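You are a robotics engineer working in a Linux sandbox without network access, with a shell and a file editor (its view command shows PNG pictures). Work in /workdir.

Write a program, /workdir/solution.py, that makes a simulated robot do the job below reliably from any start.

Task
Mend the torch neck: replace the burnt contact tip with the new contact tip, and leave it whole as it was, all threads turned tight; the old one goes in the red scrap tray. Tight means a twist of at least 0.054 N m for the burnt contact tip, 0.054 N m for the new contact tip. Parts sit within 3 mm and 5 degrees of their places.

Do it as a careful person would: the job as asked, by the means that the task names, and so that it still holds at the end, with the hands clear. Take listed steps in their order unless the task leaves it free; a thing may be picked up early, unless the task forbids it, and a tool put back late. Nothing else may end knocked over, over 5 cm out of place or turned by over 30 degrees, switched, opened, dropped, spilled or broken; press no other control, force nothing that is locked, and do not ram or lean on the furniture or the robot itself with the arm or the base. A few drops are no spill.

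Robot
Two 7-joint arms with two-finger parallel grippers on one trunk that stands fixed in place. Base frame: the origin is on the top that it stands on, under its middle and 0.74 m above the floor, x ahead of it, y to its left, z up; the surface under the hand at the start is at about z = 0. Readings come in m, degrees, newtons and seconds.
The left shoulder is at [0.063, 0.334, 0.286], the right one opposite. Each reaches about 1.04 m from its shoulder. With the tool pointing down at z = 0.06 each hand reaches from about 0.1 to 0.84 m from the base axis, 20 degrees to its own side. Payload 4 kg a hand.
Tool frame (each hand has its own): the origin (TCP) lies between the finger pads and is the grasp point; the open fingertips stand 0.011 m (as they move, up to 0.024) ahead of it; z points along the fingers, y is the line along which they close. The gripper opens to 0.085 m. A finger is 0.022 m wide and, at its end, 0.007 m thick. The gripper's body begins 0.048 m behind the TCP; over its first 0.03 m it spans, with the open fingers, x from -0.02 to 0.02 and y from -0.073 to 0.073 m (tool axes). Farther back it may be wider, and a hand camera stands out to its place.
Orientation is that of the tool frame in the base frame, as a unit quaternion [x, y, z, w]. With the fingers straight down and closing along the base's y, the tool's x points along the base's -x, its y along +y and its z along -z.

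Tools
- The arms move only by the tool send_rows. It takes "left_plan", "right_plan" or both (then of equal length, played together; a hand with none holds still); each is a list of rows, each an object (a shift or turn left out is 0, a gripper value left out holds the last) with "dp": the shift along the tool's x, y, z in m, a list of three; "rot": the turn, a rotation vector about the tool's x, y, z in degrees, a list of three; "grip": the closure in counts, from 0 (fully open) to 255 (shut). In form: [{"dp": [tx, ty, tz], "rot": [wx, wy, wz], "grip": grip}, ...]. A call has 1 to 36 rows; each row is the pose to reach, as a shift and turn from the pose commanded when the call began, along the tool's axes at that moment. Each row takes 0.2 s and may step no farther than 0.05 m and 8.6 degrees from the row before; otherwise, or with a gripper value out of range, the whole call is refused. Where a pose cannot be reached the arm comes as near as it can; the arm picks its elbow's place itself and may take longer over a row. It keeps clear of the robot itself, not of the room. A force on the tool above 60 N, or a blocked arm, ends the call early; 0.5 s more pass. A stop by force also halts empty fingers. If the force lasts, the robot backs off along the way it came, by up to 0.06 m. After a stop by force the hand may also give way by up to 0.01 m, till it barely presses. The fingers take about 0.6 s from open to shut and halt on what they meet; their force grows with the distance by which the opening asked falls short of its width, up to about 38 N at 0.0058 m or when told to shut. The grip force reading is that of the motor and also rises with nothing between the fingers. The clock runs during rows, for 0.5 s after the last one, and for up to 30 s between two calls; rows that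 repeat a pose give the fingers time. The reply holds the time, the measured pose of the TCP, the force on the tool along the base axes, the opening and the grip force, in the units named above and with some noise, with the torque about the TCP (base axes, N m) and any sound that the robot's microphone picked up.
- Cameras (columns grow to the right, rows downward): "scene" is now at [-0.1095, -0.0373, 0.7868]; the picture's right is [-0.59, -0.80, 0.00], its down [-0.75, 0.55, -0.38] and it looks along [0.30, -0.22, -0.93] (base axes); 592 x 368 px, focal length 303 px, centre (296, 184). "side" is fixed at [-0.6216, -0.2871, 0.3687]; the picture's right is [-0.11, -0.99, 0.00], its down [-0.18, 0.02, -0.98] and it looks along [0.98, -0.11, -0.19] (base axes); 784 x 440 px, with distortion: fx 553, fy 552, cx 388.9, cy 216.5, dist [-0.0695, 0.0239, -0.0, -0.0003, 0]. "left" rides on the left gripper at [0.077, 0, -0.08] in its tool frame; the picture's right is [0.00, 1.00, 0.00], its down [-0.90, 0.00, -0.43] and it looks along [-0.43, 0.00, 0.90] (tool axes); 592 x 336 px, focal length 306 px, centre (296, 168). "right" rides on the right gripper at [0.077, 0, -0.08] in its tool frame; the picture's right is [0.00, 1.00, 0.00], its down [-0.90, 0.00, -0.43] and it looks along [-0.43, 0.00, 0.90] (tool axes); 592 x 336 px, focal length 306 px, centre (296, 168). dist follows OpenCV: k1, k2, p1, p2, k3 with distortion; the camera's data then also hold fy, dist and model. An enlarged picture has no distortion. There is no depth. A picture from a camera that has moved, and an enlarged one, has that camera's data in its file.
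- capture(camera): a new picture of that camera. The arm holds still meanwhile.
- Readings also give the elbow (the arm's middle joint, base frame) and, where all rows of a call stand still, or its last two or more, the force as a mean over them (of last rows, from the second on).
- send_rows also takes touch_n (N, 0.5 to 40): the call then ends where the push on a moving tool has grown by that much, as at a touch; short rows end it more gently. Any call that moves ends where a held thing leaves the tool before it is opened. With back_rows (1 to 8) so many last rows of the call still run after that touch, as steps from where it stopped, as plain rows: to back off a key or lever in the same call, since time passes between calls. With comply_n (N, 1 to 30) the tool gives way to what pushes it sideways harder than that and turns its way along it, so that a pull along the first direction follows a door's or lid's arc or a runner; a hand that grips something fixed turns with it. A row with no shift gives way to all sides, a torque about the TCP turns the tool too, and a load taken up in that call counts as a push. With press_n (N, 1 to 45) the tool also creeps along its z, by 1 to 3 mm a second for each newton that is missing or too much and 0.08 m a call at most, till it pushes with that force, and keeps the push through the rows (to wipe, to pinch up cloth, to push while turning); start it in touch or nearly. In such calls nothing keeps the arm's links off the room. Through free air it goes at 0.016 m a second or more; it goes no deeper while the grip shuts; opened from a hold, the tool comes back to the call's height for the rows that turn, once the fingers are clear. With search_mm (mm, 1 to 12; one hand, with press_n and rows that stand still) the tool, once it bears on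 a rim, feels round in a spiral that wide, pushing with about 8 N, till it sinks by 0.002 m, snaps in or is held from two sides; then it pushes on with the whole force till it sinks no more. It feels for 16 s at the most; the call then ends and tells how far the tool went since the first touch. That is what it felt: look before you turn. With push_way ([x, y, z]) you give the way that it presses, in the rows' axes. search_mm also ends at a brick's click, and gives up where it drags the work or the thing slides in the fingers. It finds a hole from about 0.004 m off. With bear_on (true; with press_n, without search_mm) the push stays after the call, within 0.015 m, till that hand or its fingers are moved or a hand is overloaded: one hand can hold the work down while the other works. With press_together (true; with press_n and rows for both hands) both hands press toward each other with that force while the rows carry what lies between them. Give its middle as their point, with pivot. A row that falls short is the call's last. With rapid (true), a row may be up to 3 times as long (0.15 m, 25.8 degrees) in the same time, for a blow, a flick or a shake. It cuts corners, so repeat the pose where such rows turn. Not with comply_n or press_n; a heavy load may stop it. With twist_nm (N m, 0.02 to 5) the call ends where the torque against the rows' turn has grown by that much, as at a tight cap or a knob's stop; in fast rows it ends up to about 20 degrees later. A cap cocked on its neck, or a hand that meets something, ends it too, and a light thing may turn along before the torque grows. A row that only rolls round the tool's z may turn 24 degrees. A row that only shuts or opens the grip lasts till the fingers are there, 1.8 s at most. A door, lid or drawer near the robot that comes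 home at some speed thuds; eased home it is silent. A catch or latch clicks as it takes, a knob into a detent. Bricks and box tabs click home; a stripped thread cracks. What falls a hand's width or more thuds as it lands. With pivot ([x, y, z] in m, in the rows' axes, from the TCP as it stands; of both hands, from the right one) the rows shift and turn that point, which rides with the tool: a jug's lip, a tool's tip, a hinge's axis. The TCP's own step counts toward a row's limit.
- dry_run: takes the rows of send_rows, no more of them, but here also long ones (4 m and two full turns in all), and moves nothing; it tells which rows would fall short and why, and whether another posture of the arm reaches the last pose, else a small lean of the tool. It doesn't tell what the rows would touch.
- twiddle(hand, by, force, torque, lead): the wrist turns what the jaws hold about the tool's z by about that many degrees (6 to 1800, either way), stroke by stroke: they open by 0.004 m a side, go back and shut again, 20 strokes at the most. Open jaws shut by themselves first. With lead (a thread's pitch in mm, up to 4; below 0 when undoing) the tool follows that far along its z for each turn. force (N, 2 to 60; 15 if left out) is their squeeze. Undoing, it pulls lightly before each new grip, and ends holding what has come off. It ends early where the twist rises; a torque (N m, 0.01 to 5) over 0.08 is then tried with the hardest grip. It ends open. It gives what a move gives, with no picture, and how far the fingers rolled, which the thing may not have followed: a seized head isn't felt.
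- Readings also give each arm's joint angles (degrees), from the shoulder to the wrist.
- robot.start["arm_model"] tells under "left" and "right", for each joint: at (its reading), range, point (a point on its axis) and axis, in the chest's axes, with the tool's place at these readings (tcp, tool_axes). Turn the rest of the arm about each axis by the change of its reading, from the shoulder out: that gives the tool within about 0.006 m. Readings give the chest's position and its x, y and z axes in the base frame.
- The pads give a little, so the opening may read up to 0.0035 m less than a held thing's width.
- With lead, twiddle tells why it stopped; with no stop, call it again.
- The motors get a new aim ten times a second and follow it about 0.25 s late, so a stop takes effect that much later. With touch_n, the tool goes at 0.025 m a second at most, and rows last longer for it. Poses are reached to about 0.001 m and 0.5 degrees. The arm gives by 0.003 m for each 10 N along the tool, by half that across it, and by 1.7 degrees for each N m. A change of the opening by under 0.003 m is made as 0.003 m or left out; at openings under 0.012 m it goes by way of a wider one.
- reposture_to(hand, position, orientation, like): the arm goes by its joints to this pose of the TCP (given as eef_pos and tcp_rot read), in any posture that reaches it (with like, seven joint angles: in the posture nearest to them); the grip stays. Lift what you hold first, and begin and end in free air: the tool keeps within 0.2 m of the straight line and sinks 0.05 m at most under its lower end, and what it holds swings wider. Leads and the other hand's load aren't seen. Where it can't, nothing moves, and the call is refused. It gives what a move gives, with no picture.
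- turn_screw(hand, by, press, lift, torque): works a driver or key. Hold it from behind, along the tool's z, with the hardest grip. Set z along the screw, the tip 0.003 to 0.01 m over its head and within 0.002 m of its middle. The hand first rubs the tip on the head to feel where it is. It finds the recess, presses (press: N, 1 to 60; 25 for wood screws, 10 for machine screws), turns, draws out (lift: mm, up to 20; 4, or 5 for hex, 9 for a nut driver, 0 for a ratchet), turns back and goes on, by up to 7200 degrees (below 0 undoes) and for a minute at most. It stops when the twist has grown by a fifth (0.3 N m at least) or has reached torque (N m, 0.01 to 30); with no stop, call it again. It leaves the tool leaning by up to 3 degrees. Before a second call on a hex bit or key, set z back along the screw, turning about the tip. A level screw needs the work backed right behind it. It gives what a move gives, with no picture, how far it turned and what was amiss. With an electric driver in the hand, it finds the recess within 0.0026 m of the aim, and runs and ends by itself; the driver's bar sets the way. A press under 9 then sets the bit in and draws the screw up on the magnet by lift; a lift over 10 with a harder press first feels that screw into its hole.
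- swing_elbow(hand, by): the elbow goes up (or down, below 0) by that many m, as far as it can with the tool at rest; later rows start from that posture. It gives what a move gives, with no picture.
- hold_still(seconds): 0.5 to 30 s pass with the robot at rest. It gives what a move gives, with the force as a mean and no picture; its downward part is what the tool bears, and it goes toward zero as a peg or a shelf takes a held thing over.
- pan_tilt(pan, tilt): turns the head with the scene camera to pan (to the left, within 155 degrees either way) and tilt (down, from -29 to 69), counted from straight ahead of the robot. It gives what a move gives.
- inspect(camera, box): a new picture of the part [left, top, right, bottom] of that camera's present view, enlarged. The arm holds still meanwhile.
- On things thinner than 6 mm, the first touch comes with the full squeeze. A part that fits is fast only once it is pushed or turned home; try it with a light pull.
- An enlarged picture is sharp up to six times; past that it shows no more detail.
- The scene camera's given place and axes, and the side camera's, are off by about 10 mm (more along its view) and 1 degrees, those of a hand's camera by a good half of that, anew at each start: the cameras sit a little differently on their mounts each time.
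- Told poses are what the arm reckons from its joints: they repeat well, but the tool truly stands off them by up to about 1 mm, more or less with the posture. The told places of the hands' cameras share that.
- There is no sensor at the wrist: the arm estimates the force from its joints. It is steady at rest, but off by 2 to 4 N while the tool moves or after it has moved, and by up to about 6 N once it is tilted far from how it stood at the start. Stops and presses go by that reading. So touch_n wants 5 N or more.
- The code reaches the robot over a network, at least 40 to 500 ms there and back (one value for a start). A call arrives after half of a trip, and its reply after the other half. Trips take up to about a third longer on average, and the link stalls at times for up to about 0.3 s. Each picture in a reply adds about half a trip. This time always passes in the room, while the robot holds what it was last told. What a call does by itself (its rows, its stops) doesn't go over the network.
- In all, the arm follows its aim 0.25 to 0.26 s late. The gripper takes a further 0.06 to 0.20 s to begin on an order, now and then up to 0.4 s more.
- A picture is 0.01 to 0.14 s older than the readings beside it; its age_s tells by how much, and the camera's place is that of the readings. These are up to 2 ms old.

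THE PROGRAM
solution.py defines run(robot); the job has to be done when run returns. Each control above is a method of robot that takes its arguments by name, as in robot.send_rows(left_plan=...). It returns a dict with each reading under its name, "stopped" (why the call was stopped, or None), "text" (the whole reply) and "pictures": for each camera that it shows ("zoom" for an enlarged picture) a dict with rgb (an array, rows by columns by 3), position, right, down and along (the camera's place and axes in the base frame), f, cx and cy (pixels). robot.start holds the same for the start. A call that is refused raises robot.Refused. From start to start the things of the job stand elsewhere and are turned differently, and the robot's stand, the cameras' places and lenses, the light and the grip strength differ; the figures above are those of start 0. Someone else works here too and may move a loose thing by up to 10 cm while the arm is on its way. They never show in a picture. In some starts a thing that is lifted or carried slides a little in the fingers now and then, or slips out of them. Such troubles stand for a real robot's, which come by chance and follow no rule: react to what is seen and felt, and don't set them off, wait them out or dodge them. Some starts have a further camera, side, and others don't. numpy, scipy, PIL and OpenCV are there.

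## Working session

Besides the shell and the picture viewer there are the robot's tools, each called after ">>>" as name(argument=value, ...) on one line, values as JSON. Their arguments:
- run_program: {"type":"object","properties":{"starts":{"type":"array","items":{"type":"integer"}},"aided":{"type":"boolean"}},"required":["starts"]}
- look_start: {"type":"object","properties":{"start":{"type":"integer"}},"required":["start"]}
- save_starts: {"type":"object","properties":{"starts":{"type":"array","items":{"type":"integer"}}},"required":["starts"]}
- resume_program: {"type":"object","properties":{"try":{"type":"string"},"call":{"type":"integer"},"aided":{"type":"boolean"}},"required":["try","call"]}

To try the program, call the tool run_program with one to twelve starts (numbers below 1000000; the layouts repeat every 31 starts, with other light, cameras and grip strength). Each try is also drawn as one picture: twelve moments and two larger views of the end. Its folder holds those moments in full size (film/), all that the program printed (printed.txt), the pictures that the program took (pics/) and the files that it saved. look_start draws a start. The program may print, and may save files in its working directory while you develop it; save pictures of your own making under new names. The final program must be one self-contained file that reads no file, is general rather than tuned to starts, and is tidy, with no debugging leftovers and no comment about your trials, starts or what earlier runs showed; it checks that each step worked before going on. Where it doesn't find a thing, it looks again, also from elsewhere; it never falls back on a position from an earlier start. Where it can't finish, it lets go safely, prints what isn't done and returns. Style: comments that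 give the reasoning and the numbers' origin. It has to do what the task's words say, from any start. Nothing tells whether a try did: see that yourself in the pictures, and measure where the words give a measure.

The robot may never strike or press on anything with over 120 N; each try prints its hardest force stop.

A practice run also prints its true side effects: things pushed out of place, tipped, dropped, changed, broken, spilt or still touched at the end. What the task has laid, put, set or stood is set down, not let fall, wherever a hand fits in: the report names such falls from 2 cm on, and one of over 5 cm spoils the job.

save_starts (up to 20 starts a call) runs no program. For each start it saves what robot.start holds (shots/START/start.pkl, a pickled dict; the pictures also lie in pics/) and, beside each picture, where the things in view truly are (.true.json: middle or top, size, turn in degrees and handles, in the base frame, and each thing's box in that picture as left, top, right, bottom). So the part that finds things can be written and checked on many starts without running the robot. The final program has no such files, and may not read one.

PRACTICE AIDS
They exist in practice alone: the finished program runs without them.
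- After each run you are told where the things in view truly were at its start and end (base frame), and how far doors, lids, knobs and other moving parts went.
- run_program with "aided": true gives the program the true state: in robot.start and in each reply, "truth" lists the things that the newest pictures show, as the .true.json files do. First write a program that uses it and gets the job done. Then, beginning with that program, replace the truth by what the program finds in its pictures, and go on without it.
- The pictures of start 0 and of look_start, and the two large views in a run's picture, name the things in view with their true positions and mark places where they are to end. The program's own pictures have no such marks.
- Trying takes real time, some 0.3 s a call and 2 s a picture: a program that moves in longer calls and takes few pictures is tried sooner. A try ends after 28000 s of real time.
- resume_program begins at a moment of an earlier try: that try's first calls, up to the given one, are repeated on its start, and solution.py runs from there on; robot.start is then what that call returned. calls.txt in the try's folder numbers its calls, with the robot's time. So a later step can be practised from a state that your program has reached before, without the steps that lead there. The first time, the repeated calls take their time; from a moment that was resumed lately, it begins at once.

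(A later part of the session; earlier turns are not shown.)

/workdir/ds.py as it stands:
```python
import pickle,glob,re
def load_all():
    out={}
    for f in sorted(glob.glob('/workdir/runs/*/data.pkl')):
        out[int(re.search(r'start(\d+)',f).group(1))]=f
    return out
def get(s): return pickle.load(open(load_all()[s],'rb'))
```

```bash
cd /workdir && cat src/h_hand.py src/i_scout.py
```

```text
# ---------------------------------------------------------------- the working hand

class Setback(Exception):
    """Something went otherwise than planned; the step can be tried again."""


class NoWay(Setback):
    """The arm found no clear way, and hasn't moved."""


class Hand:
    def __init__(self, robot, side, bench):
        self.robot, self.side, self.bench = robot, side, bench
        self.chain = Chain(robot.start, side)
        self.part = self.hold = None    # what it holds, and how
        self.camera_error, self.tint = np.zeros(6), None
        self.lens = View(robot.start['pictures'][side], None)
        self.note(robot.start)

    def note(self, reply):
        self.reply, self.stopped = reply, reply['stopped']
        self.tcp = np.array(reply[self.side + '_eef_pos'])
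        self.tool = Rotation.from_quat(reply[self.side + '_tcp_rot']).as_matrix()
        self.joints = np.radians(reply[self.side + '_joint angles'])
        self.width = reply[self.side + '_gripper_width']

    # ---- jaws

    def rest(self):
        """Lets the arm come to rest. The jaws shut further if their load has slipped out."""
        stopped = self.stopped
        self.note(self.robot.hold_still(seconds=0.5))
        self.stopped = stopped
        if self.part and self.width < self.part.width / 2:
            part, self.part = self.part, None
            self.bench.last_seen[part] = self.part_pose()
            raise Setback(f'the {part.name} slipped out of the fingers')

    def send(self, rows, **options):
        self.note(self.robot.send_rows(**{self.side + '_plan': rows}, **options))
        if self.part and (self.stopped or self.width < self.part.width / 2):
            self.rest()

    def part_pose(self):
        axes = self.tool @ self.hold.tool.T
        return self.tcp - axes @ self.hold.tcp, axes[:, 2]

    def set_opening(self, opening):
        if abs(opening - self.width) > 0.001:
            self.send([{'grip': int(np.clip(round(255 * (1 - opening / FULL_OPENING)), 0, 255))}])

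    def grasp(self, part, hold):
        self.send([{'grip': 255}])
        if self.width < part.width / 2:
            self.set_opening(hold.opening)
            return False
        self.part, self.hold = part, hold
        self.bench.forget(part)
        return True

    def release(self):
        self.bench.parts[self.part], self.part = self.part_pose(), None
        self.set_opening(max(self.hold.opening, self.width + 0.01))

    def skins(self):
        skins = hand_skins(round(self.width, 3))
        if self.part:
            skins = skins + [(solid.skin(0.005) - self.hold.tcp) @ self.hold.tool for solid in self.part.solids]
        return skins

    # ---- short moves

    def rows(self, course):
        """Rows count from the pose last commanded. Reckoning them from the measured one makes up for the sag."""
        tcp, tool = from_course(course)
        turns = Rotation.from_matrix(self.tool.T @ tool).as_rotvec(degrees=True)
        return [{'dp': list(shift), 'rot': list(rot)} for shift, rot in zip((tcp - self.tcp) @ self.tool, turns)]

    def run(self, corners, step=0.035, **options):
        """Follows a course, at most 8 degrees a row. False if it was stopped or fell short."""
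        course = []
        for a, b in zip(corners, corners[1:]):
            angle = np.degrees(np.hypot(*(b - a)[3:5]) + abs(b[5] - a[5]))
            count = int(np.ceil(max(np.linalg.norm((b - a)[:3]) / step, angle / 8, 1)))
            course += list(np.linspace(a, b, count + 1))[1:]
        for first in range(0, len(course), 36):
            stretch = np.array(course[first:first + 36])
            self.send(self.rows(stretch), **options)
            if self.stopped or np.linalg.norm(self.tcp - stretch[-1, :3]) > 0.012:
                return False
        return True

    def slide(self, tcp, tool=None, step=0.02, **options):
        """A short straight move. The joints stick within a millimetre, so fine aiming is done on the way."""
        start, goal = to_course(self.tcp, self.tool), to_course(tcp, self.tool if tool is None else tool)
        goal[5] = start[5] + wrapped(goal[5] - start[5])
        return self.run([start, goal], step, **options)

    def feel(self, tcp, force=6.0):
        """Goes straight there unless it touches something first, and returns how far short it stopped.

        The force reading drifts by some newtons in motion, so an early touch is tried again, harder."""
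        way = unit(tcp - self.tcp)
        self.slide(tcp, step=0.002, touch_n=force)
        if self.stopped and (tcp - self.tcp) @ way > 0.007:
            self.slide(tcp, step=0.002, touch_n=force + 3)
        return (tcp - self.tcp) @ way

    def way_out(self, tcp, tool, opening, length, *without):
        """The roomier way to or from a grip: along the fingers, or upward within the plane of the pads."""
        ways = [-length * tool[:, 2], length * unit(UP - tool[:, 1] * tool[2, 1])]
        gaps = [clearance(self.bench.solids(*without), hand_skins(opening), np.linspace(tcp, tcp + way, 8)[1:],
                          np.tile(tool, (7, 1, 1)), 0.008).min() for way in ways]
        return ways[int(gaps[1] > gaps[0] + 0.001)]

    def withdraw(self, length, *without):
        self.slide(self.tcp + self.way_out(self.tcp, self.tool, round(self.width, 3), length, *without))

    # ---- long moves

    def roll_sense(self):
        """The last joint's change for a yaw to the left with the tool down."""
        return -np.sign(self.chain.ways[6] @ self.chain.tool[:, 2])

    def effort(self, tcp, tool):
        """Roughly how far away a pose is, minding that the last joint can't pass its stop."""
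        start, goal = to_course(self.tcp, self.tool), to_course(tcp, tool)
        roll = wrapped(goal[5] - start[5])
        if abs(self.joints[6] + self.roll_sense() * roll) > ROLL_LIMIT:
            roll -= 2 * np.pi * np.sign(roll)
        return sweep(np.array([start, np.append(goal[:5], start[5] + roll)]))[0]

    def ranked(self, turns, least=0.003, plenty=0.012):
        """Of these (gap, tcp, tool), the poses with enough room; the handiest first."""
        turns = sorted((option for option in turns if option[0] > least),
                       key=lambda option: self.effort(*option[1:]) - 80 * min(option[0], plenty))
        return [option[1:] for option in turns]

    def last_joint_at(self, tcp, tool):
        """About where the last joint would stand at this pose."""
        hinge, bend = np.cross(self.tool[:, 2], tool[:, 2]) + 1e-9, angle_between(self.tool[:, 2], tool[:, 2])
        joints = self.joints[None]
        for share in np.linspace(0, 1, 9)[1:]:
            unrolled = turn(hinge, share * bend) @ self.tool
            joints = self.chain.follow(joints, (self.tcp + share * (tcp - self.tcp))[None], unrolled[None], 2, True)[0]
        return wrapped(joints[0, 6] - self.roll_sense() * np.radians(bearing(unrolled.T @ tool[:, 0])))

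    def raise_elbow(self):
        """Turning the hand swings the elbow down little by little; the plans count on it being up."""
        sag = self.chain.raised_elbow(self.tcp, self.tool)[0][2] - self.reply[self.side + '_elbow'][2]
        if sag > 0.04:
            self.note(self.robot.swing_elbow(hand=self.side, by=float(sag)))

    def allowed(self, corners):
        """Whether the robot itself, which also keeps clear of its own body, would follow this course."""
        course = trace(corners, max(0.03, sweep(corners).sum() / 30))[1:]
        return 'every row is in reach' in self.robot.dry_run(**{self.side + '_plan': self.rows(course)})['text']

    def go(self, tcp, tool, then=None, roll=0.0):
        """Goes there by a clear route, if the arm can then also slide on to the point `then` and turn its last
        joint by `roll`. False if it didn't set off."""
        solids, then = [BENCH] + self.bench.solids(), tcp if then is None else then

        def leads_on(joints):
            joints = self.chain.follow(joints[None], then[None], tool[None])[0]
            elbow, wrist = self.chain.forward(joints)[2][0, 3::2, None]
            return abs(joints[0, 6] + roll) < ROLL_LIMIT + 0.1 and self.chain.links_clearance(solids, elbow, wrist) > 0

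        found = routes(self.chain, solids, self.skins(), self.joints, (self.tcp, self.tool), (tcp, tool),
                       keep_low=self.part is not None)
        for course in itertools.islice((course for course, joints in found if leads_on(joints)), 3):
            if self.allowed(np.vstack([course, [*then, *course[-1, 3:]]])):
                if not self.run(course):
                    raise Setback(f'the arm was stopped on its way ({self.stopped})')
                return True
        return False

    def go_to_one(self, options, purpose, roll=0.0):
        """Tries the options (hover point, tool axes, final point, anything) in turn, and returns the one taken."""
        self.raise_elbow()
        for option in itertools.islice(options, 10):
            if self.go(*option[:3], roll):
                return option
        raise NoWay(f'found no way to {purpose}')

    def begin_turn(self, hover, point, opening, spans, *without):
        """Hovers upright where the hand has room, at the point, to turn by one of these spans (degrees, to the
        left above 0). Returns its axes and that span."""
        self.raise_elbow()
        tools = np.array([pointing_down(yaw) for yaw in range(0, 360, 10)])
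        gaps = room(self.chain, self.bench.solids(*without), np.tile(point, (len(tools), 1)), tools, [opening], 0.03)
        rolls = np.array([self.last_joint_at(point, tool) for tool in tools])
        for span in spans:
            roll = self.roll_sense() * np.radians(span)
            least = np.min([np.roll(gaps, -np.sign(span) * k) for k in range(abs(span) // 10 + 1)], axis=0)
            turns = [(least[i], hover, tools[i]) for i in np.flatnonzero(np.abs(rolls + roll) < ROLL_LIMIT)]
            for _, tool in self.ranked(turns, 0.002, 0.015)[:4]:
                if self.go(hover, tool, point, roll):
                    return tool, span
        raise NoWay('found no room to turn the hand over the neck')

    # ---- its camera

    def view(self, picture, calibrated):
        """The told TCP and the nominal mount place the camera more steadily than the picture's own data."""
        if self.tint is None:
            self.tint = bench_tint(picture)
        view = View(picture, self.tint)
        tool = view.axes @ CAMERA_AXES.T
        view.position = self.tcp + tool @ CAMERA_PLACE
        view.screens = [solid.moved(self.tcp, tool).grown(0.0005 if calibrated else 0.006)
                        for solid in finger_solids(self.width)]
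        view.screens += [solid.grown(0.002) for solid in self.bench.robot + self.chain.column]
        return view.remounted(self.camera_error) if calibrated else view

    def overview(self, calibrated=True):
        self.rest()
        view = self.view(self.robot.capture(camera=self.side)['pictures'][self.side], calibrated)
        if self.part:
            view.screens += [solid.grown(0.004) for solid in self.part.solids_at(self.part_pose())]
        return view

    def close_up(self, point, radius, calibrated=True):
        """An enlarged picture of what lies within the radius of a point."""
        self.rest()
        self.lens.position, self.lens.axes = self.tcp + self.tool @ CAMERA_PLACE, self.tool @ CAMERA_AXES
        window = self.lens.remounted(self.camera_error).window(point, radius)
        return self.view(self.robot.inspect(camera=self.side, box=window)['pictures']['zoom'], calibrated)

    def look_at(self, point, reach, avoiding=()):
        """Brings the camera to where it sees all round the point, steeply, and not as the given views did."""
        leans = [np.eye(3)] + [turn(level(way), lean) for lean in (18, 36) for way in range(0, 360, 45)]
        tools = np.array([lean @ pointing_down(yaw) for lean in leans for yaw in range(0, 360, 30)] * 2)
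        distances = np.repeat([reach, reach + 0.08], len(tools) // 2)
        sights = tools @ turn([0, 1, 0], -18)[:, 2]     # a little above the picture's middle, clear of the fingers
        eyes = point - distances[:, None] * sights
        tcps = eyes - tools @ CAMERA_PLACE
        solids = self.bench.solids()
        gaps = room(self.chain, solids, tcps, tools, [round(self.width, 3)], 0.02)
        around = point + ring(0.018, 0.004, n=8)
        screens = [solid for solid in solids + self.chain.column if solid.distance(point) > 0.002]

        def cost(i):
            return (self.effort(tcps[i], tools[i]) + 2 * distances[i] + 1.5 * sights[i, 2] - 10 * gaps[i]
                    + 1.5 * hidden(around, eyes[i], screens).mean()
                    + sum(angle_between(sights[i], point - view.position) < 22 for view in avoiding))
        order = sorted(np.flatnonzero((gaps > 0.008) & (sights[:, 2] < -0.7)), key=cost)
        self.go_to_one(((tcps[i], tools[i], None) for i in order), 'look there')


# ---------------------------------------------------------------- looking round

class Scout:
    """Keeps what is known of the bench up to date, with the head's camera and the working hand's."""

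    def __init__(self, robot):
        self.robot, self.bench, self.hand = robot, Bench(), None
        self.chains = {side: Chain(robot.start, side) for side in ('left', 'right')}
        self.scene_tint, self.scene_shift = None, np.zeros(3)
        self.sightings = {}     # the close-ups of each part where it now is

    # ---- the workplace

    def arm_solids(self, side, reply):
        return self.chains[side].solids(np.radians(reply[side + '_joint angles']), reply[side + '_gripper_width'])

    def scene_view(self, picture, reply):
        if self.scene_tint is None:
            self.scene_tint = bench_tint(picture)
        view = View(picture, self.scene_tint)
        view.position += self.scene_shift
        arms = self.arm_solids('left', reply) + self.arm_solids('right', reply)
        view.screens = [solid.grown(0.006) for solid in POLE + arms]
        return view

    def scene_views(self, pan, around=None):
        """The head's picture with this pan, and an enlarged one round a point."""
        reply = self.robot.pan_tilt(pan=float(np.clip(pan, -150, 150)), tilt=68)
        views = [self.scene_view(self.robot.capture(camera='scene')['pictures']['scene'], reply)]
        if around is not None:
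            zoom = self.robot.inspect(camera='scene', box=views[0].window(around, 0.24))
            views.append(self.scene_view(zoom['pictures']['zoom'], reply))
        return views

    def survey(self):
        bench, start = self.bench, self.robot.start
        clamp = find_clamp([self.scene_view(start['pictures']['scene'], start)])
        for pan in (0, -50, 50, -100, 100):
            if clamp is None:
                clamp = find_clamp(self.scene_views(pan))
        if clamp is None:
            raise Setback("didn't find the torch neck in its clamp")

        # An arm can't point down within 0.25 m of its own shoulder, so the farther one works.
        side, idle = ('left', 'right') if clamp[1] < 0 else ('right', 'left')
        self.hand = Hand(self.robot, side, bench)
        bench.robot = POLE + HEAD + self.arm_solids(idle, self.park(idle))
        pan = pan_toward(clamp)
        views = self.scene_views(pan + 75) + self.scene_views(pan - 75) + self.scene_views(pan, clamp * [1, 1, 0])
        closer = find_clamp(views[-2:])
        bench.clamp = clamp if closer is None else closer
        bench.leaflet, bench.tray = find_leaflet(views[:3], bench.clamp), find_tray(views[-2:])
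        bench.wall_off(self.arm_solids(side, start))
        bench.parts[NOZZLE] = NOZZLE.standing(bench.clamp, NOZZLE_SEAT)
        bench.overviews = views

    def park(self, side):
        """Turns the idle arm out to its own side, upper arm upright, so that it is slim and out of the way."""
        joints = [-90, -5, 0, 95, 0, 90, self.robot.start[side + '_joint angles'][6]]
        tcp, tool, _, _ = self.chains[side].forward(np.radians(joints))
        try:
            return self.robot.reposture_to(hand=side, position=list(tcp[0]), like=joints,
                                           orientation=list(Rotation.from_matrix(tool[0]).as_quat()))
        except self.robot.Refused:
            return self.robot.hold_still(seconds=0.5)

    def calibrate(self):
        """Measures the clamp and the hand camera's mount together, then the things round the clamp."""
        bench, hand = self.bench, self.hand
        torch, overviews, close_ups = bench.clamp * [1, 1, 0], [], []
        tool, span = hand.begin_turn(torch + 0.29 * UP, torch + 0.29 * UP, FULL_OPENING, (130, -130, 90, -90))
        for share, height in ((0, 0.29), (0.5, 0.21), (1, 0.29)):
            if share:
                hand.go(torch + height * UP, turn(UP, share * span) @ tool)
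            overviews.append(hand.overview(calibrated=False))
            close_ups.append(hand.close_up(torch + 0.06 * UP, 0.095, calibrated=False))
        near = pose_grid(bench.clamp, 0.024, 0.008, bench.clamp[2] + np.array([-5, 0, 5]))
        error, clamp, support = fit_camera_and_clamp(close_ups, search(close_ups, clamp_template, near, 0.008, 5)[0])
        if support < 0.6:
            raise Setback("couldn't measure the clamp")
        hand.camera_error = error

        # The head's camera is off by some 15 mm; the clamp shows by how much.
        shift = (clamp - bench.clamp) * [1, 1, 0]
        self.scene_shift += shift
        for view in bench.overviews:
            view.position += shift
        overviews = [view.remounted(error) for view in overviews]
        bench.clamp, bench.overviews = clamp, bench.overviews + overviews
        bench.parts[NOZZLE] = NOZZLE.standing(clamp, NOZZLE_SEAT)
        bench.holder, bench.tray = find_holder(overviews), find_tray(bench.overviews)
        if bench.leaflet is not None:
            near = pose_grid(bench.leaflet + shift, 0.02, 0.01, bench.leaflet[2] + np.arange(-6, 7, 3))
            bench.leaflet = search(bench.overviews, leaflet_template, near, 0.01, 3)[0]
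        bench.map_spots(hand.chain.column)

    # ---- loose things

    def look_round(self, hints, centre, reach):
        """Yields places with the hand camera's picture of each: the hints first, then the bench round the centre."""
        def places():
            yield from hints
            unseen = self.bench.spots
            while len(unseen):
                spot = unseen[np.argmin(np.abs(np.linalg.norm(unseen - centre, axis=1) - 0.12))]
                unseen = unseen[np.linalg.norm(unseen - spot, axis=1) > 0.7 * reach]
                yield spot

        for spot in itertools.islice(places(), 16):
            try:
                self.hand.look_at(spot, reach)
            except NoWay:
                continue
            yield spot, self.hand.overview()

    def locate_tray(self, last=None):
        centre = (self.bench.clamp if last is None else last) * [1, 1, 0]
        for _, overview in self.look_round([] if last is None else [centre], centre, 0.3):
            self.bench.tray = find_tray([overview])
            if self.bench.tray is not None:
                return
        raise Setback("didn't find the scrap tray")

    def candidates(self, part, views):
        """Points where these views show a patch that could be the part, and that no known thing accounts for."""
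        bench, points = self.bench, []
        others = bench.standing_screens() + [solid.grown(0.004) for other, pose in bench.parts.items()
                                             if other is not part for solid in other.solids_at(pose)]
        for view in views:
            points += [point for point in view.blobs(part.look, part.lying_height, 1.2e-4, 1.2e-3)
                       if np.linalg.norm(point[:2] - bench.clamp[:2]) < 0.55 and not hidden(point, view.position, others)]
        return distinct(points, 0.025)

    def close_up(self, part, point):
        view = self.hand.close_up(point, 0.75 * part.length)
        view.screens += self.bench.standing_screens()
        return view

    def locate(self, part):
        """Finds a part: where it last was, then wherever a picture hints at it, then all round."""
        bench, tried = self.bench, []
        last = bench.forget(part)
        if last is not None and bench.over_neck(last) and self.rise_on_neck(part, last) is not None:
            return
        centre = (bench.clamp if last is None else last[0]) * [1, 1, 0]

        def hints():
            if last is None:
                yield from self.candidates(part, bench.overviews[::-1])[:3]
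            yield centre
            yield from self.candidates(part, self.scene_views(pan_toward(centre), centre))[:3]

        for spot, overview in self.look_round(hints(), centre, 0.22):
            points = [point for point in self.candidates(part, [overview])
                      if sum(np.linalg.norm(point - other) < 0.02 for other in tried) < 2]
            for point in sorted(points, key=lambda point: np.linalg.norm(point - spot))[:2]:
                tried.append(point)
                view = self.close_up(part, point)
                pose, support = recognise(view, part, point, bench.floor_at(point))
                if support > 0.5:
                    bench.parts[part], self.sightings[part] = pose, [view]
                    return
        raise Setback(f"didn't find the {part.name}")

    def look_again(self, part):
        """Measures a part anew from where the hand is, if that shows it. It must still be about where it was."""
        pose = self.bench.parts[part]
        view = self.close_up(part, pose[0])
        if view.shows(np.vstack(part.outline(pose, any_frame(pose[1])[:, 0])[-1][1])).mean() < 0.3:
            return
        lean = 0.1 if upright(pose) else 4
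        alone, support = fit_part([view], part, pose, (0.003, 0.003, 0.001), lean)
        if support < 0.45 or np.linalg.norm(alone[0] - pose[0]) > 0.006:
            self.bench.forget(part)
            raise Setback(f'the {part.name} is no longer where it was')
        if upright(pose) or np.linalg.norm(alone[0] - pose[0]) > 0.003 or angle_between(alone[1], pose[1]) > 6:
            self.sightings[part], self.bench.parts[part] = [view], alone
        else:
            self.sightings[part].append(view)
            self.bench.parts[part] = fit_part(self.sightings[part], part, alone, 0.002, lean, (0.002, 0.001, 0.0006))[0]

    def rise_on_neck(self, part, last):
        """How far above its seat a part stands on the neck, as seen from above; None if it isn't there."""
        bench, hand = self.bench, self.hand
        seat = part.standing(bench.clamp, part.seat)
        expected = np.clip(last[0][2] - seat[0][2], 0, 0.02)
        bench.parts[part] = part.standing(bench.clamp, part.seat + expected)
        hand.set_opening(top_hold(part).opening)
        turns = best_turns(hand.chain, bench.solids(), top_hold(part), (seat[0] + (part.length + expected) * UP, UP))
        hand.go_to_one(((tcp, tool, None) for tcp, tool in hand.ranked(turns)[::2]), 'look at the neck')
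        view = hand.close_up(seat[0] + part.length / 3 * UP, 0.035)
        pose, support = max((fit_part([view], part, (seat[0] + rise * UP, UP), (0.0004, 0.0004, 0.004), 0.1)
                             for rise in (0, 0.006, 0.012, 0.018)), key=lambda fit: fit[1])
        if support < 0.55:
            bench.forget(part)
            return None
        bench.parts[part] = pose
        return pose[0][2] - seat[0][2]

    def is_bare(self, spot):
        """Whether the hand's camera sees nothing but wood round this spot."""
        points = spot + np.vstack([ring(radius, 0.004, n=16) for radius in (0.007, 0.014, 0.021)])
        votes, _ = self.hand.overview().votes('wood', points, 1)
        return np.mean(votes < -0.3) < 0.12

    def measure_hold(self):
        """Where the held tip really sits in the fingers. If it isn't where it was, it may have slid or swung."""
        hand = self.hand
        middle, axis = hand.part_pose()
        view = hand.close_up(middle, 0.032)
        pose, support = fit_part([view], hand.part, (middle, axis), 0.002, 4)
        if support < 0.75:
            guesses = [(middle + slid * way, turn(hand.tool[:, 1], swung) @ axis)
                       for way in (-axis, hand.tool[:, 2]) for slid in (0, 0.005, 0.01) for swung in (0, -15, 15)]
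            pose, support = max((fit_part([view], hand.part, guess, 0.004, 10) for guess in guesses), key=lambda fit: fit[1])
        if support > 0.45:
            axes = frame(pose[1], (hand.tool @ hand.hold.tool.T)[:, 0])
            hand.hold = dataclasses.replace(hand.hold, tcp=(hand.tcp - pose[0]) @ axes, tool=axes.T @ hand.tool)

    def neck_offset(self):
        """How far the neck's top seems off from here. The held tip is seen with the same errors, so they cancel."""
        expected = NECK_RING.standing(self.bench.clamp, NECK_RING.seat)
        view = self.hand.close_up(expected[0], 0.012)
        view.screens += self.hand.part.solids_at(self.hand.part_pose())
        pose, support = fit_part([view], NECK_RING, expected, 0.002, 0.1, (0.003, 0.0015, 0.0008, 0.0005))
        return (pose[0] - expected[0]) * (support > 0.5)
```

```bash
cd /workdir && cat src/j_job.py hooks.py
```

```text
# ---------------------------------------------------------------- the job

class Job:
    """Each step begins from what is known at the time, so that it can be begun again after a setback."""

    def __init__(self, robot):
        self.robot, self.scout = robot, Scout(robot)
        self.bench = self.scout.bench

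    @property
    def hand(self):
        return self.scout.hand

    def find(self, part):
        """The part's pose, after a search if it has moved or was dropped."""
        if part not in self.bench.parts:
            self.scout.locate(part)
        return self.bench.parts[part]

    # ---- taking things

    def take(self, part, grips):
        """Shuts the jaws on a part with the first of these grips (tcp, tool, hold) that the arm can reach.
        Returns the way back out."""
        bench, hand = self.bench, self.hand
        if not grips:
            raise Setback(f'found no room to grip the {part.name}')
        before = bench.parts[part]
        length = 0.04 + part.length / 2 * upright(before)
        hand.set_opening(grips[0][2].opening)
        hover, tool, tcp, hold = hand.go_to_one(
            ((tcp + hand.way_out(tcp, tool, hold.opening, length, part), tool, tcp, hold) for tcp, tool, hold in grips),
            f'take the {part.name}')
        hand.set_opening(hold.opening)

        # Someone may have moved it while the arm was on its way.
        self.scout.look_again(part)
        after = bench.parts[part]
        swing = np.eye(3) if upright(before) else turn(UP, bearing(after[1]) - bearing(before[1]))
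        back, tcp, tool = swing @ (hover - tcp), after[0] + swing @ (tcp - before[0]), swing @ tool
        hand.slide(tcp + back * (1 - 0.02 / length), tool, step=0.005)
        if hand.feel(tcp, 8) > 0.003 or not hand.grasp(part, hold):
            hand.slide(hover)
            bench.forget(part)
            raise Setback(f'missed the {part.name}')
        return back

    def take_upright(self, part):
        hold = top_hold(part)
        turns = best_turns(self.hand.chain, self.bench.solids(part, NEW_TIP, OLD_TIP), hold, (self.find(part)[0], UP))
        self.take(part, [(tcp, tool, hold) for tcp, tool in self.hand.ranked(turns)[::2]])

    def pick_up(self, part, holds=()):
        """Lifts a part off the bench: with one of these holds if there is room, else any way that works."""
        bench, hand, scout = self.bench, self.hand, self.scout
        pose = self.find(part)
        if upright(pose):
            self.take_upright(part)
            hand.slide(hand.tcp + 0.015 * UP)
            return
        if bench.gap_at(pose[0], part) < 0.05:
            # In a tight place a second view, from another side, pins it down better.
            hand.look_at(pose[0], 0.2, scout.sightings[part])
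            scout.look_again(part)
        pose, solids = bench.parts[part], bench.solids(part)
        grips = [(gap - 0.001 * rank - 0.03 * abs(tool[2, 1]), tcp, tool, hold) for rank, hold in enumerate(holds)
                 for gap, tcp, tool in best_turns(hand.chain, solids + [BENCH.grown(-0.002)], hold, pose, 0.012)
                 if gap > 0.006]
        grips = sorted(grips, key=lambda grip: -grip[0])[:4]
        if grips:
            with contextlib.suppress(NoWay):
                return hand.slide(0.7 * self.take(part, [grip[1:] for grip in grips]) + hand.tcp)
        grips = sorted(free_grips(hand.chain, [BENCH] + solids, part, pose),
                       key=lambda grip: 0.002 * hand.effort(*grip[1:3]) - grip[0])
        back = self.take(part, [grip[1:] for grip in grips])
        hand.slide(hand.tcp + 0.7 * back)

    def neck_holds(self, part, goal):
        """The slanted holds with which the hand has room to stand this part upright on the neck."""
        solids = self.bench.solids(NEW_TIP, OLD_TIP, NOZZLE)
        holds = [hold for hold in slanted_holds(part) if best_turns(self.hand.chain, solids, hold, goal)[0][0] > 0.01]
        if not holds:
            raise Setback(f'found no room to stand the {part.name} upright')
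        return holds[:4]

    def bring_to_neck(self, part, goal, height):
        """Brings a part upright to this height over its goal. A lying one is taken with the fingers aslant; where
        there is no room for that, it is first laid out in the open."""
        bench, hand = self.bench, self.hand
        holds = self.neck_holds(part, goal)
        for _ in range(3):
            if hand.part is None:
                self.pick_up(part, holds)
            if hand.hold.slant < 66 and hand.hold.width == part.width:
                if part is NEW_TIP:
                    self.scout.measure_hold()
                turns = hand.ranked(best_turns(hand.chain, bench.solids(), hand.hold, goal), 0.004, 0.018)
                with contextlib.suppress(NoWay):
                    hand.go_to_one(((tcp + height * UP, tool, tcp) for tcp, tool in turns[::2]), 'the neck')
                    return
            self.lay_out(part, holds)
        raise Setback(f"couldn't get the right grip on the {part.name}")

    # ---- setting things down

    def lower(self, tcp, tool):
        """Lowers the held part by feel and lets go. It may have slid out by 2 cm, and so touch down early."""
        hand, part = self.hand, self.hand.part
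        hand.slide(tcp + 0.028 * UP, tool)
        if hand.feel(tcp - 0.005 * UP) > 0.029:
            raise Setback(f'something is in the way of the {part.name}')
        hand.release()
        hand.withdraw(0.075 if part is NOZZLE else 0.05, part)

    def set_down(self, options):
        """Sets the held part on the bench at the first of these tool poses that the arm can reach."""
        bench, hand, part = self.bench, self.hand, self.hand.part
        _, tool, tcp = hand.go_to_one(((tcp + 0.04 * UP, tool, tcp) for tcp, tool in options), f'put down the {part.name}')
        spot = hand.part_pose()[0] * [1, 1, 0]
        if not self.scout.is_bare(spot):
            bench.spots = bench.spots[np.linalg.norm(bench.spots - spot, axis=1) > 0.05]
            raise Setback(f'something lies where the {part.name} was to go')
        self.lower(tcp, tool)

    def resting_poses(self, spot, leans):
        """Tool poses that rest the held part on this spot; the hand leans where the arm needs it to."""
        hand = self.hand
        leans = [np.eye(3)] + [turn(level(way), lean) for lean in leans for way in range(0, 360, 30)]
        tools = np.array([lean @ pointing_down(yaw) for lean in leans for yaw in range(0, 360, 30)])
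        body = np.vstack(hand.skins()[-len(hand.part.solids):]) @ tools.transpose(0, 2, 1)
        tcps = spot - body.mean(1) * [1, 1, 0] - np.outer(body[..., 2].min(1), UP)
        gaps = room(hand.chain, self.bench.solids(), tcps + 0.002 * UP, tools, [hand.hold.opening])
        return hand.ranked(zip(gaps, tcps, tools))[::3]

    def lay_out(self, part, holds):
        """Lays the held part on the open bench so that one of these holds can take it."""
        bench, hand = self.bench, self.hand

        def options():
            for pose, _ in itertools.islice(staging_poses(hand.chain, bench, part, holds, hand.tcp), 0, 600, 3):
                # The part may roll about its axis, so the hand needn't keep the lean that it took it with.
                frames = np.array([turn(pose[1], spin) @ frame(pose[1], UP) for spin in range(-40, 41, 4)])
                tcp, tool = hand.hold.at(pose[0], frames)
                i = np.argmin(np.abs(tool[:, 2, 1]) if hand.hold.width < part.length else tool[:, 2, 2])
                if room(hand.chain, bench.solids(), tcp[i, None], tool[i, None], [hand.hold.opening])[0] > 0.008:
                    yield tcp[i], tool[i]
        self.set_down(options())
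        bench.forget(part)

    def nozzle_spots(self):
        """Where the nozzle can stand: near the torch, but clear of all that the hand has yet to do there."""
        bench, goal = self.bench, NEW_TIP.standing(self.bench.clamp, TIP_LOOSE)
        busy = [goal[0], bench.parts.get(NEW_TIP, goal)[0]]
        staging = staging_poses(self.hand.chain, bench, NEW_TIP, self.neck_holds(NEW_TIP, goal), busy[-1])
        for (middle, axis), _ in itertools.islice(staging, 1):
            busy += [middle, middle + 0.05 * axis]
        spots = bench.open_spots(0.035, NOZZLE)
        worth = -np.linalg.norm(spots[:, :2] - bench.clamp[:2], axis=1)
        for point in busy:
            worth += 3 * np.minimum(np.linalg.norm(spots[:, :2] - point[:2], axis=1), 0.11)
        return distinct(spots[np.argsort(-worth)[:300]], 0.03)

    # ---- the threads

    def turn_tip(self, part, way, most, **how):
        """Turns a tip in the neck (way 1 tightens, -1 undoes) till the robot tells why it stopped, and returns
        that and the degrees turned. Each call makes one stroke; more in one call swing the camera all round."""
        hand, hold = self.hand, top_hold(part)
        point = np.append(self.bench.clamp[:2], self.bench.parts[part][0][2] + hold.tcp[2])
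        hand.set_opening(hold.opening)
        tool, span = hand.begin_turn(point + 0.045 * UP, point, 0.022, -way * np.array([150, 120, 90, 60]), part)
        if hand.feel(point, 8) > 0.003:
            raise Setback(f'the jaws met something on their way to the {part.name}')
        turned = 0
        while True:
            hand.note(self.robot.twiddle(hand=hand.side, by=-int(span), lead=way * PITCH_MM, **how))
            text = hand.reply['text']
            turned += abs(float(re.search(r'fingers rolled: (\S+)', text).group(1))) if 'stopped' in text else abs(span)
            if 'stopped' in text or turned >= most:
                return text, turned
            hand.slide(np.append(point[:2], hand.tcp[2]), tool)

    def unscrew(self, part):
        # The thread is 5 mm long, or three and a half turns; five are plenty.
        text, _ = self.turn_tip(part, -1, 1800, force=40)
        if 'come off its thread' not in text or not self.hand.grasp(part, top_hold(part)):
            raise Setback(f"the {part.name} didn't come off")
        self.hand.slide(self.hand.tcp + 0.025 * UP, step=0.005)

    def insert(self):
        """Stands the new tip in the neck's bore, which leaves its pilot 1.2 mm of play."""
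        bench, hand, scout = self.bench, self.hand, self.scout
        goal = NEW_TIP.standing(bench.clamp, TIP_LOOSE)[0]
        self.bring_to_neck(NEW_TIP, (goal, UP), 0.03)
        axes = frame(UP, (hand.tool @ hand.hold.tool.T)[:, 0])

        def aim(point, height):
            tcp, tool = hand.hold.at(point, axes)
            if angle_between(tool[:, 2], hand.tool[:, 2]) > 8:
                raise Setback('the new tip has swung round in the fingers')
            hand.slide(tcp + height * UP, tool, step=0.003)
            return tcp

        scout.measure_hold()
        aim(goal, 0.014)
        goal = goal + scout.neck_offset()
        # The camera is least sure along its line of sight, so a tip that lands on the rim is tried nearer and farther.
        sight = unit((goal - hand.tcp - hand.tool @ CAMERA_PLACE) * [1, 1, 0])
        scout.measure_hold()
        for miss in (0, 0.002, -0.002, 0.004, -0.004):
            hand.feel(aim(goal + miss * sight, 0.007) - 0.003 * UP, 5)
            scout.measure_hold()
            if hand.part_pose()[0][2] < goal[2] + 0.0015:
                hand.release()
                hand.slide(hand.tcp + 0.04 * UP)
                return
            hand.slide(hand.tcp + 0.01 * UP)
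        raise Setback("the new tip didn't find the bore")

    # ---- the steps

    def get_ready(self):
        """The new tip and the tray are found before anything is taken apart."""
        self.find(NEW_TIP)
        if self.bench.tray is None:
            self.scout.locate_tray()

    def take_off_nozzle(self):
        bench, hand = self.bench, self.hand
        if hand.part is None and not bench.over_neck(self.find(NOZZLE)):
            return
        spots = self.nozzle_spots()
        if hand.part is None:
            self.take_upright(NOZZLE)
            # It leaves its seat at about 8 N. It must then clear the tip even if it has slid by 2 cm.
            hand.slide(hand.tcp + 0.012 * UP, step=0.004)
            hand.slide(hand.tcp + (TIP_SEAT + OLD_TIP.length - NOZZLE_SEAT + 0.016) * UP)
            bench.parts[OLD_TIP] = OLD_TIP.standing(bench.clamp, TIP_SEAT)
        self.set_down(option for spot in spots for option in hand.ranked(
            best_turns(hand.chain, bench.solids(), hand.hold, NOZZLE.standing(spot)), 0.012)[:3:2])
        self.scout.look_again(NOZZLE)

    def scrap_old_tip(self):
        bench, hand, scout = self.bench, self.hand, self.scout
        if hand.part is None:
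            if bench.over_neck(self.find(OLD_TIP)):
                self.unscrew(OLD_TIP)
            elif bench.tray is not None and bench.in_tray(bench.parts[OLD_TIP]):
                return
            else:
                self.pick_up(OLD_TIP)
        expected = bench.tray
        options = self.resting_poses(np.append(expected[:2], TRAY_FLOOR), (12, 24, 36, 48))
        _, tool, tcp = hand.go_to_one(((tcp + 0.06 * UP, tool, tcp) for tcp, tool in options), 'the scrap tray')
        seen = find_tray([hand.overview()])
        if seen is None:
            scout.locate_tray(expected)
        else:
            bench.tray = seen
        if seen is None or np.linalg.norm(seen[:2] - expected[:2]) > 0.015:
            raise Setback("the scrap tray isn't where it was")
        self.lower(tcp + (seen - expected) * [1, 1, 0], tool)
        scout.locate(OLD_TIP)
        if not bench.in_tray(bench.parts[OLD_TIP]):
            raise Setback('the burnt tip lies outside the tray')

    def fit_new_tip(self):
        bench, hand, scout = self.bench, self.hand, self.scout
        if hand.part is None:
            scout.locate(NEW_TIP)
        if hand.part or not bench.over_neck(bench.parts[NEW_TIP]):
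            self.insert()
            if scout.rise_on_neck(NEW_TIP, bench.parts[NEW_TIP]) is None:
                raise Setback("the new tip doesn't stand in the neck")
        # 0.1 N m is nearly twice what counts as tight, and a little short of where the pads slip.
        text, turned = self.turn_tip(NEW_TIP, 1, 1500, force=20, torque=0.1)
        hand.withdraw(0.045, NEW_TIP)
        rise = scout.rise_on_neck(NEW_TIP, bench.parts[NEW_TIP])
        if 'rose to the torque' not in text or rise is None or rise > 0.002:
            raise Setback("the new tip isn't tight on its seat")

    def refit_nozzle(self):
        bench, hand = self.bench, self.hand
        seat = NOZZLE.standing(bench.clamp, NOZZLE_SEAT)
        if hand.part or not bench.over_neck(self.find(NOZZLE)):
            self.bring_to_neck(NOZZLE, seat, TIP_SEAT + NEW_TIP.length - NOZZLE_SEAT + 0.028)
            tcp, tool = hand.hold.at(seat[0], frame(UP, (hand.tool @ hand.hold.tool.T)[:, 0]))
            hand.slide(tcp + 0.09 * UP, tool, step=0.005)
            if hand.feel(tcp, 8) > 0.025:
                # It has caught on the tip's collar or on the diffuser.
                hand.send([{}] * 2, press_n=8, search_mm=4, push_way=list(-UP @ hand.tool))
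                if hand.feel(np.append(hand.tcp[:2], tcp[2]), 8) > 0.025:
                    hand.slide(tcp + 0.1 * UP)
                    raise Setback("the nozzle didn't go over the diffuser")
            if hand.hold.slant > 20:
                hand.release()
                hand.withdraw(0.075, NOZZLE)
        if hand.part is None:
            self.take_upright(NOZZLE)
        # The push fit snaps home at about 15 N.
        hand.slide(hand.tcp - 0.03 * UP, step=0.0015, touch_n=25)
        hand.release()
        hand.withdraw(0.075, NOZZLE)
        rise = self.scout.rise_on_neck(NOZZLE, bench.parts[NOZZLE])
        if rise is None or rise > 0.002:
            raise Setback("the nozzle isn't home")

    # ---- seeing it through

    def back_off(self):
        """After a setback, empty jaws let go of whatever they have shut on, and the hand gets some room."""
        hand = self.hand
        if hand is None:
            return
        hand.rest()
        if hand.part is None and hand.width < 0.04:
            hand.set_opening(max(hand.width + 0.008, 0.026))
        if clearance([BENCH] + self.bench.solids(), hand.skins(), hand.tcp[None], hand.tool[None], 0.02)[0] < 0.01:
            hand.withdraw(0.045)

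    def attempt(self, step, tries=6):
        """Whether a step worked in the end. A picture with nothing usable in it can make a fit's algebra fail."""
        for again in range(tries):
            try:
                if again:
                    self.back_off()
                step()
                return True
            except (Setback, self.robot.Refused, ValueError) as trouble:
                print('Setback:', trouble)
        return False

    def stand_clear(self):
        """Sets down what the hand may still hold, and lifts it clear of the work."""
        bench, hand = self.bench, self.hand
        if hand.part:
            spots = sorted(bench.open_spots(0.04), key=lambda spot: np.linalg.norm(spot - hand.tcp))
            self.set_down(pose for spot in distinct(spots, 0.04) for pose in self.resting_poses(spot, ())[:2])
        hand.go(np.append(hand.tcp[:2], max(hand.tcp[2], 0.27)), hand.tool)

    def do(self):
        steps = [(self.scout.survey, 'find the torch'),
                 (self.scout.calibrate, 'measure the torch'),
                 (self.get_ready, 'find the new tip and the scrap tray'),
                 (self.take_off_nozzle, 'take off the nozzle'),
                 (self.scrap_old_tip, 'put the burnt tip in the scrap tray'),
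                 (self.fit_new_tip, 'screw the new tip in tight'),
                 (self.refit_nozzle, 'put the nozzle back on')]
        while steps and self.attempt(steps[0][0]):
            steps.pop(0)
        if self.hand:
            self.attempt(self.stand_clear, 3)
        print('Not done: ' + '; '.join(name for _, name in steps) if steps else 'The torch neck is mended.')


def run(robot):
    Job(robot).do()


# ======================= dev hooks
import time as _time, traceback as _tb, pickle as _pk
np.set_printoptions(precision=4, suppress=True, linewidth=220)
_log = open('log.txt', 'w'); _print = print
def log(*a): _print(*a, file=_log, flush=True)
def print(*a): _print(*a); log(*a)
class _Spy:
    def __init__(s, robot):
        s.robot, s.start, s.Refused, s.truth, s.n, s.t = robot, robot.start, robot.Refused, {}, 0, 0
        s.truth.update({t['name']: t for t in robot.start.get('truth', [])})
    def __getattr__(s, name):
        def call(**kw):
            r = getattr(s.robot, name)(**kw); s.n += 1; s.t = r.get('time_s', s.t)
            s.truth.update({t['name']: t for t in r.get('truth', [])})
            extra = [l.replace("(left hand): the force on the tool changed by as much as was asked; the commanded pose now lies on the row's line, as far along as the tool got", 'TOUCH')
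                     for l in r['text'].split('\n') if not l.startswith(('left_', 'right_', 'chest', 'head', 'time_s', 'left joints allow', 'right joints allow'))]
            opts = {k: v for k, v in kw.items() if not k.endswith('_plan') and k not in ('hand', 'lead', 'push_way')}
            if name in ('send_rows', 'twiddle', 'swing_elbow', 'reposture_to'):
                R = Rotation.from_quat(r['left_tcp_rot']).as_matrix(); c = to_course(np.array(r['left_eef_pos']), R)
                log(f"  [{s.n}] {s.t:.0f}s {name[:5]}", len(kw.get('left_plan', [])), opts if opts and name != 'reposture_to' else '', c[:3], np.degrees(c[3:]).round(1), 'w', r['left_gripper_width'], 'F', r['left_ft_force'], 'q', np.round(r['left_joint angles']).astype(int), *extra)
                odd = [e for e in extra if not any(k in e for k in ('TOUCH', 'fingers rolled', 'strokes', 'heard: pop', 'heard: snap', 'come off', 'rose to'))]
                if odd: print(f'![{s.n}]', *[o[:140] for o in odd])
            elif name == 'dry_run':
                if 'every row' not in r['text']: log(f"  [{s.n}] dry", re.sub(r'row [\d, ]+', '', ' '.join(extra))[:120])
            elif name in ('capture', 'inspect'): log(f"  [{s.n}] {name}", kw['camera'])
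            elif extra: log(f'  [{s.n}] {name}', *extra)
            return r
        return call
_TRUE = {'new contact tip': 'new contact tip', 'burnt contact tip': 'burnt contact tip', 'nozzle': 'torch nozzle'}
def _wrap(cls, name):
    f = getattr(cls, name)
    def g(self, *a, **k):
        t0 = _time.process_time()
        if name != 'go': log('>', name, *[x.name for x in a if isinstance(x, Part)])
        try: r = f(self, *a, **k)
        except ValueError: log(_tb.format_exc()); raise
        if name == 'turn_tip': _notes.append(f'turn {r[1]:.0f}')
        if name == 'rise_on_neck': _notes.append(f'rise {a[0].name[:3]} {r if r is None else round(r * 1e3, 1)}')
        if name == 'neck_offset': _notes.append(f'neck {(r * 1e3).round(1)}')
        if name == 'lay_out': _notes.append('laid')
        if name == 'calibrate': log('   bench', *[(k, getattr(self.bench, k)) for k in ('clamp', 'leaflet', 'holder', 'tray')], len(self.bench.spots))
        if _time.process_time() - t0 > 1.5 and name in ('go', 'look_at', 'nozzle_spots', 'pick_up') or r is False or name in ('rise_on_neck', 'neck_offset', 'is_bare'):
            log('<', name, round(_time.process_time() - t0, 1), r if isinstance(r, (bool, float, np.bool_, np.ndarray)) else '')
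        return r
    setattr(cls, name, g)
_notes = []
for _c in (Job, Scout):
    for _n in [n for n in vars(_c) if callable(getattr(_c, n)) and n not in ('__init__', 'arm_solids', 'scene_view', 'candidates', 'look_round', 'close_up', 'find', 'neck_holds', 'attempt', 'do', 'resting_poses')]: _wrap(_c, _n)
_wrap(Hand, 'go'); _wrap(Hand, 'look_at')
_fit_part = fit_part
def fit_part(views, part, pose, shift, lean, *a):
    r = _fit_part(views, part, pose, shift, lean, *a)
    if lean != 10:
        T = _spy.truth.get(_TRUE.get(part.name), {})
        log('   fit', part.name[:6], len(views), r[0][0], 'tilt', round(angle_between(r[0][1], UP), 1), 'to', round(bearing(r[0][1])), 'sup', round(r[1], 2), 'moved', ((r[0][0] - pose[0]) * 1e3).round(1), 'TRUE', T.get('centre'), T.get('tilt'))
    return r
_calibrate = fit_camera_and_clamp
def fit_camera_and_clamp(*a):
    r = _calibrate(*a); log('   cal', r[0][:3] * 1e3, np.degrees(r[0][3:]), r[1], r[2]); return r
_views = []
_view = Hand.view
def _v(self, picture, calibrated):
    v = _view(self, picture, calibrated)
    _views.append(dict(n=_spy.n, picture={k: (cv2.imencode('.png', x)[1] if k == 'rgb' else x) for k, x in picture.items()}, tcp=self.tcp, width=self.width, error=self.camera_error, tint=self.tint, truth=dict(_spy.truth)))
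    return v
Hand.view = _v
_run = run
def run(robot):
    global _spy
    _spy = _Spy(robot)
    try: _run(_spy)
    except Exception: print(_tb.format_exc()[-700:])
    _pk.dump(_views, open('views.pkl', 'wb'))
    print('END', _spy.t, 's', _spy.n, 'calls; cpu', round(_time.process_time()), '|', *_notes)
```

```bash
cd /workdir && ls runs | tail -8 && for s in 62 63 64 65; do echo == $s; cat runs/025_start$s/printed.txt | cut -c1-220; done; cat dev.py vis.py last.py; sed -n 1,60p t11.py
```

```text
021_start66
022_start66
023_start66
024_start66
025_start62
025_start63
025_start64
025_start65
== 62
Setback: found no room to stand the nozzle upright
Setback: found no room to stand the nozzle upright
Setback: found no room to stand the nozzle upright
Setback: found no room to stand the nozzle upright
Setback: found no room to stand the nozzle upright
Setback: found no room to stand the nozzle upright
Not done: put the nozzle back on
END 504.6 s 211 calls; cpu 46 | turn 1200 laid neck [0.2 0.6 0.8] rise new 5.2 turn 1041 rise new 1.0
== 63
Setback: the burnt tip lies outside the tray
Setback: found no room to grip the burnt contact tip
Setback: found no room to grip the burnt contact tip
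Setback: found no room to grip the burnt contact tip
Setback: found no room to grip the burnt contact tip
Setback: found no room to grip the burnt contact tip
Not done: put the burnt tip in the scrap tray; screw the new tip in tight; put the nozzle back on
END 238.7 s 109 calls; cpu 14 | turn 1200
== 64
Setback: couldn't get the right grip on the new contact tip
Setback: found no room to stand the nozzle upright
Setback: found no room to stand the nozzle upright
Setback: found no room to stand the nozzle upright
Setback: found no room to stand the nozzle upright
Setback: found no room to stand the nozzle upright
Setback: found no room to stand the nozzle upright
Not done: put the nozzle back on
END 688.0 s 345 calls; cpu 103 | turn 1080 laid laid laid laid laid neck [-1.2  0.8 -0.3] rise new 4.4 turn 1047 rise new 0.8
== 65
Setback: the nozzle is no longer where it was
![257] the left forearm leant on something, up to 6 N
![258] the left forearm leant on something, up to 7 N
Setback: couldn't get the right grip on the new contact tip
Setback: found no room to turn the hand over the neck
Setback: found no room to stand the nozzle upright
Setback: found no room to stand the nozzle upright
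Setback: found no room to stand the nozzle upright
Setback: found no room to stand the nozzle upright
Setback: found no room to stand the nozzle upright
Setback: found no room to stand the nozzle upright
Not done: put the nozzle back on
END 729.5 s 387 calls; cpu 79 | turn 1200 laid laid laid neck [-1.8 -2.4 -1.1] rise new 5.1 rise new 4.7 turn 1053 rise new 1.0
import glob,sys,pickle,time
for _f in sorted(glob.glob('/workdir/src/*.py')): exec(compile(open(_f).read(),_f,'exec'))
from ds import *
from mont import mont
np.set_printoptions(precision=3,suppress=True,linewidth=200)
def draw(view,groups,crop=None,z=1):
    im=cv2.resize(np.uint8(view.rgb),None,fx=z,fy=z,interpolation=cv2.INTER_CUBIC)
    for look,spots,*_ in outline_samples(view,groups):
        for u,v in spots*z: cv2.circle(im,(int(u),int(v)),0 if z==1 else 1,(0,255,0),-1)
    if crop is not None:
        u,v=(view.project(np.array(crop[0]))*z).astype(int); h=crop[1]; im=np.pad(im,((h,h),(h,h),(0,0))); u=np.clip(u,0,im.shape[1]-2*h); v=np.clip(v,0,im.shape[0]-2*h); im=im[v:v+2*h,u:u+2*h]
    return im
def wire(im,view,solids,col=(0,255,0)):
    for s in solids:
        P=s.centre+box(-1,1,-1,1,-1,1)*s.half@s.axes.T; uv=view.project(P)
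        if np.abs(uv).max()>1e4: continue
        for i in range(8):
            for b in (1,2,4):
                if not i&b: cv2.line(im,tuple(np.int32((uv[i]-.5)*16)),tuple(np.int32((uv[i|b]-.5)*16)),col,1,cv2.LINE_AA,4)
    return im
import json,numpy as np,cv2
from mont import mont
def load(f):
    c=json.load(open(f[:-4]+'.json')); c={k:np.array(v) if isinstance(v,list) else v for k,v in c.items()}
    c['rgb']=cv2.imread(f)[...,::-1].copy(); return c
def proj(c,P):
    d=np.asarray(P,float)-c['position']; z=d@c['along']
    return np.stack([c['cx']+c['f']*(d@c['right'])/z,c['cy']+c['f']*(d@c['down'])/z],-1)
def ortho(c,o,ex,ey,xr,yr,res,step=0.01,gain=1.0):
    xs=np.arange(xr[0],xr[1],res); ys=np.arange(yr[0],yr[1],res)
    P=np.array(o)+xs[None,:,None]*np.array(ex)+ys[:,None,None]*np.array(ey)
    uv=(proj(c,P)-0.5).astype(np.float32); im=cv2.remap(c['rgb'],uv[...,0],uv[...,1],cv2.INTER_CUBIC)
    im=(255*(im/255.)**(1/gain)).astype(np.uint8)
    if step:
        ov=im.copy()
        for x in np.arange(np.ceil(xr[0]/step),xr[1]/step)*step:
            u=int(round((x-xr[0])/res)); cv2.line(ov,(u,0),(u,len(ys)),(0,255,0),1); cv2.putText(im,str(int(round(x*1000))),(u+1,len(ys)-3),0,0.3,(255,0,0))
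        for y in np.arange(np.ceil(yr[0]/step),yr[1]/step)*step:
            v=int(round((y-yr[0])/res)); cv2.line(ov,(0,v),(len(xs),v),(0,255,0),1); cv2.putText(im,str(int(round(y*1000))),(1,v-1),0,0.3,(255,0,0))
        m=(ov!=im).any(-1)&(ov==(0,255,0)).all(-1); im[m]=(0.7*im[m]+0.3*np.array([0,255,0])).astype(np.uint8)
    return im
import sys,glob
from vis import *
# usage: last.py rundir cols scale [pattern] [from] [to]
D=sys.argv[1]; pat=sys.argv[4] if len(sys.argv)>4 else '*'
fs=[f for f in sorted(glob.glob(f'{D}/pics/*{pat}*.png'.replace('***','*'))) if '/000_' not in f]
a=int(sys.argv[5]) if len(sys.argv)>5 else 0; b=int(sys.argv[6]) if len(sys.argv)>6 else None
fs=fs[a:b]; print(len(fs))
mont([load(f)['rgb'] for f in fs],'v/a.png',int(sys.argv[2]),float(sys.argv[3]),[f.split('/')[-1] for f in fs])
from t3 import *
tips=pickle.load(open('tips.pkl','rb')); cal=pickle.load(open('cal.pkl','rb'))
def bench_of(s):
    d=get(s); th=d['truth']; st=pickle.load(open(f'shots/{s%31}/start.pkl','rb')); KL,KR=Chain(st,'left'),Chain(st,'right')
    T=th['torch nozzle']; b=Bench(); b.clamp=cl=np.array([*T['centre'][:2],T['yaw']]); b.holder=np.array([*(place(np.array([.16,.02,0]),cl)[:2]),cl[2]+90])
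    right=KR.solids(np.radians([-90,-5,0,95,0,90,0]),.085); b.robot=POLE+HEAD+right; b.tray=np.array([*th['scrap']['top'][:2],th['scrap']['yaw']])
    if 'leaflet' in th:
        L=th['leaflet']; b.leaflet=np.array([*(np.array(L['centre'])-.0965*level(L['yaw']+90))[:2],L['yaw']])
    b.wall_off(KL.solids(np.radians(st['left_joint angles']),.085))
    tint=bench_tint(d['log'][0]['cam']); b.overviews=[View(d['log'][0]['cam'],tint)]+hviews(d,(2,4,6),cal[s][:6])
    b.map_spots(KL.column+KR.column); return KL,b
def plan_img(b,K,extra=(),pts=()):
    g=pose_grid([.1,-.15],.45,.003,[0.]); n=int(np.sqrt(len(g))); im=np.full((n,n,3),40,np.uint8)
    for z,c in((.3,(90,90,120)),(.1,(130,130,160)),(.003,(200,200,200))):
        im[(np.min([q.distance(g+z*UP) for q in b.solids()+K.column],0)<0).reshape(n,n)]=c
    px=lambda P:tuple(np.int32((np.array(P[:2])-g[0,:2])/.003))
    for p in b.spots: cv2.circle(im,px(p),1,(160,110,40),-1)
    for a,e,c in extra: cv2.line(im,px(a),px(e),c,1); cv2.circle(im,px(a),3,c,-1)
    return np.ascontiguousarray(im[::-1])
if __name__=='__main__':
  ims=[]; S=sorted(load_all())
  for s in S:
    t=time.time(); K,b=bench_of(s); goal=NEW_TIP.standing(b.clamp,TIP_LOOSE)
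    H=[h for h in slanted_holds(NEW_TIP) if best_turns(K,b.solids(),h,goal)[0][0]>.012]
    st=list(itertools.islice(staging_poses(K,b,NEW_TIP,H[:4],tips[s][0]),3000))
    print(s,s%31,len(b.spots),[round(h.slant) for h in H],len(st),[(p[0][:2],round(bearing(p[1])),round(g*1e3)) for p,g in st[:1]],round(time.time()-t,1),flush=True)
    ims.append(plan_img(b,K,[(tips[s][0],tips[s][0]+.04*tips[s][1],(255,0,0))]+[(p[0],p[0]+.08*p[1],(0,255,0)) for p,g in st[:1]]))
  mont(ims,'v/a.png',6,0.85,[str(s) for s in S])
```

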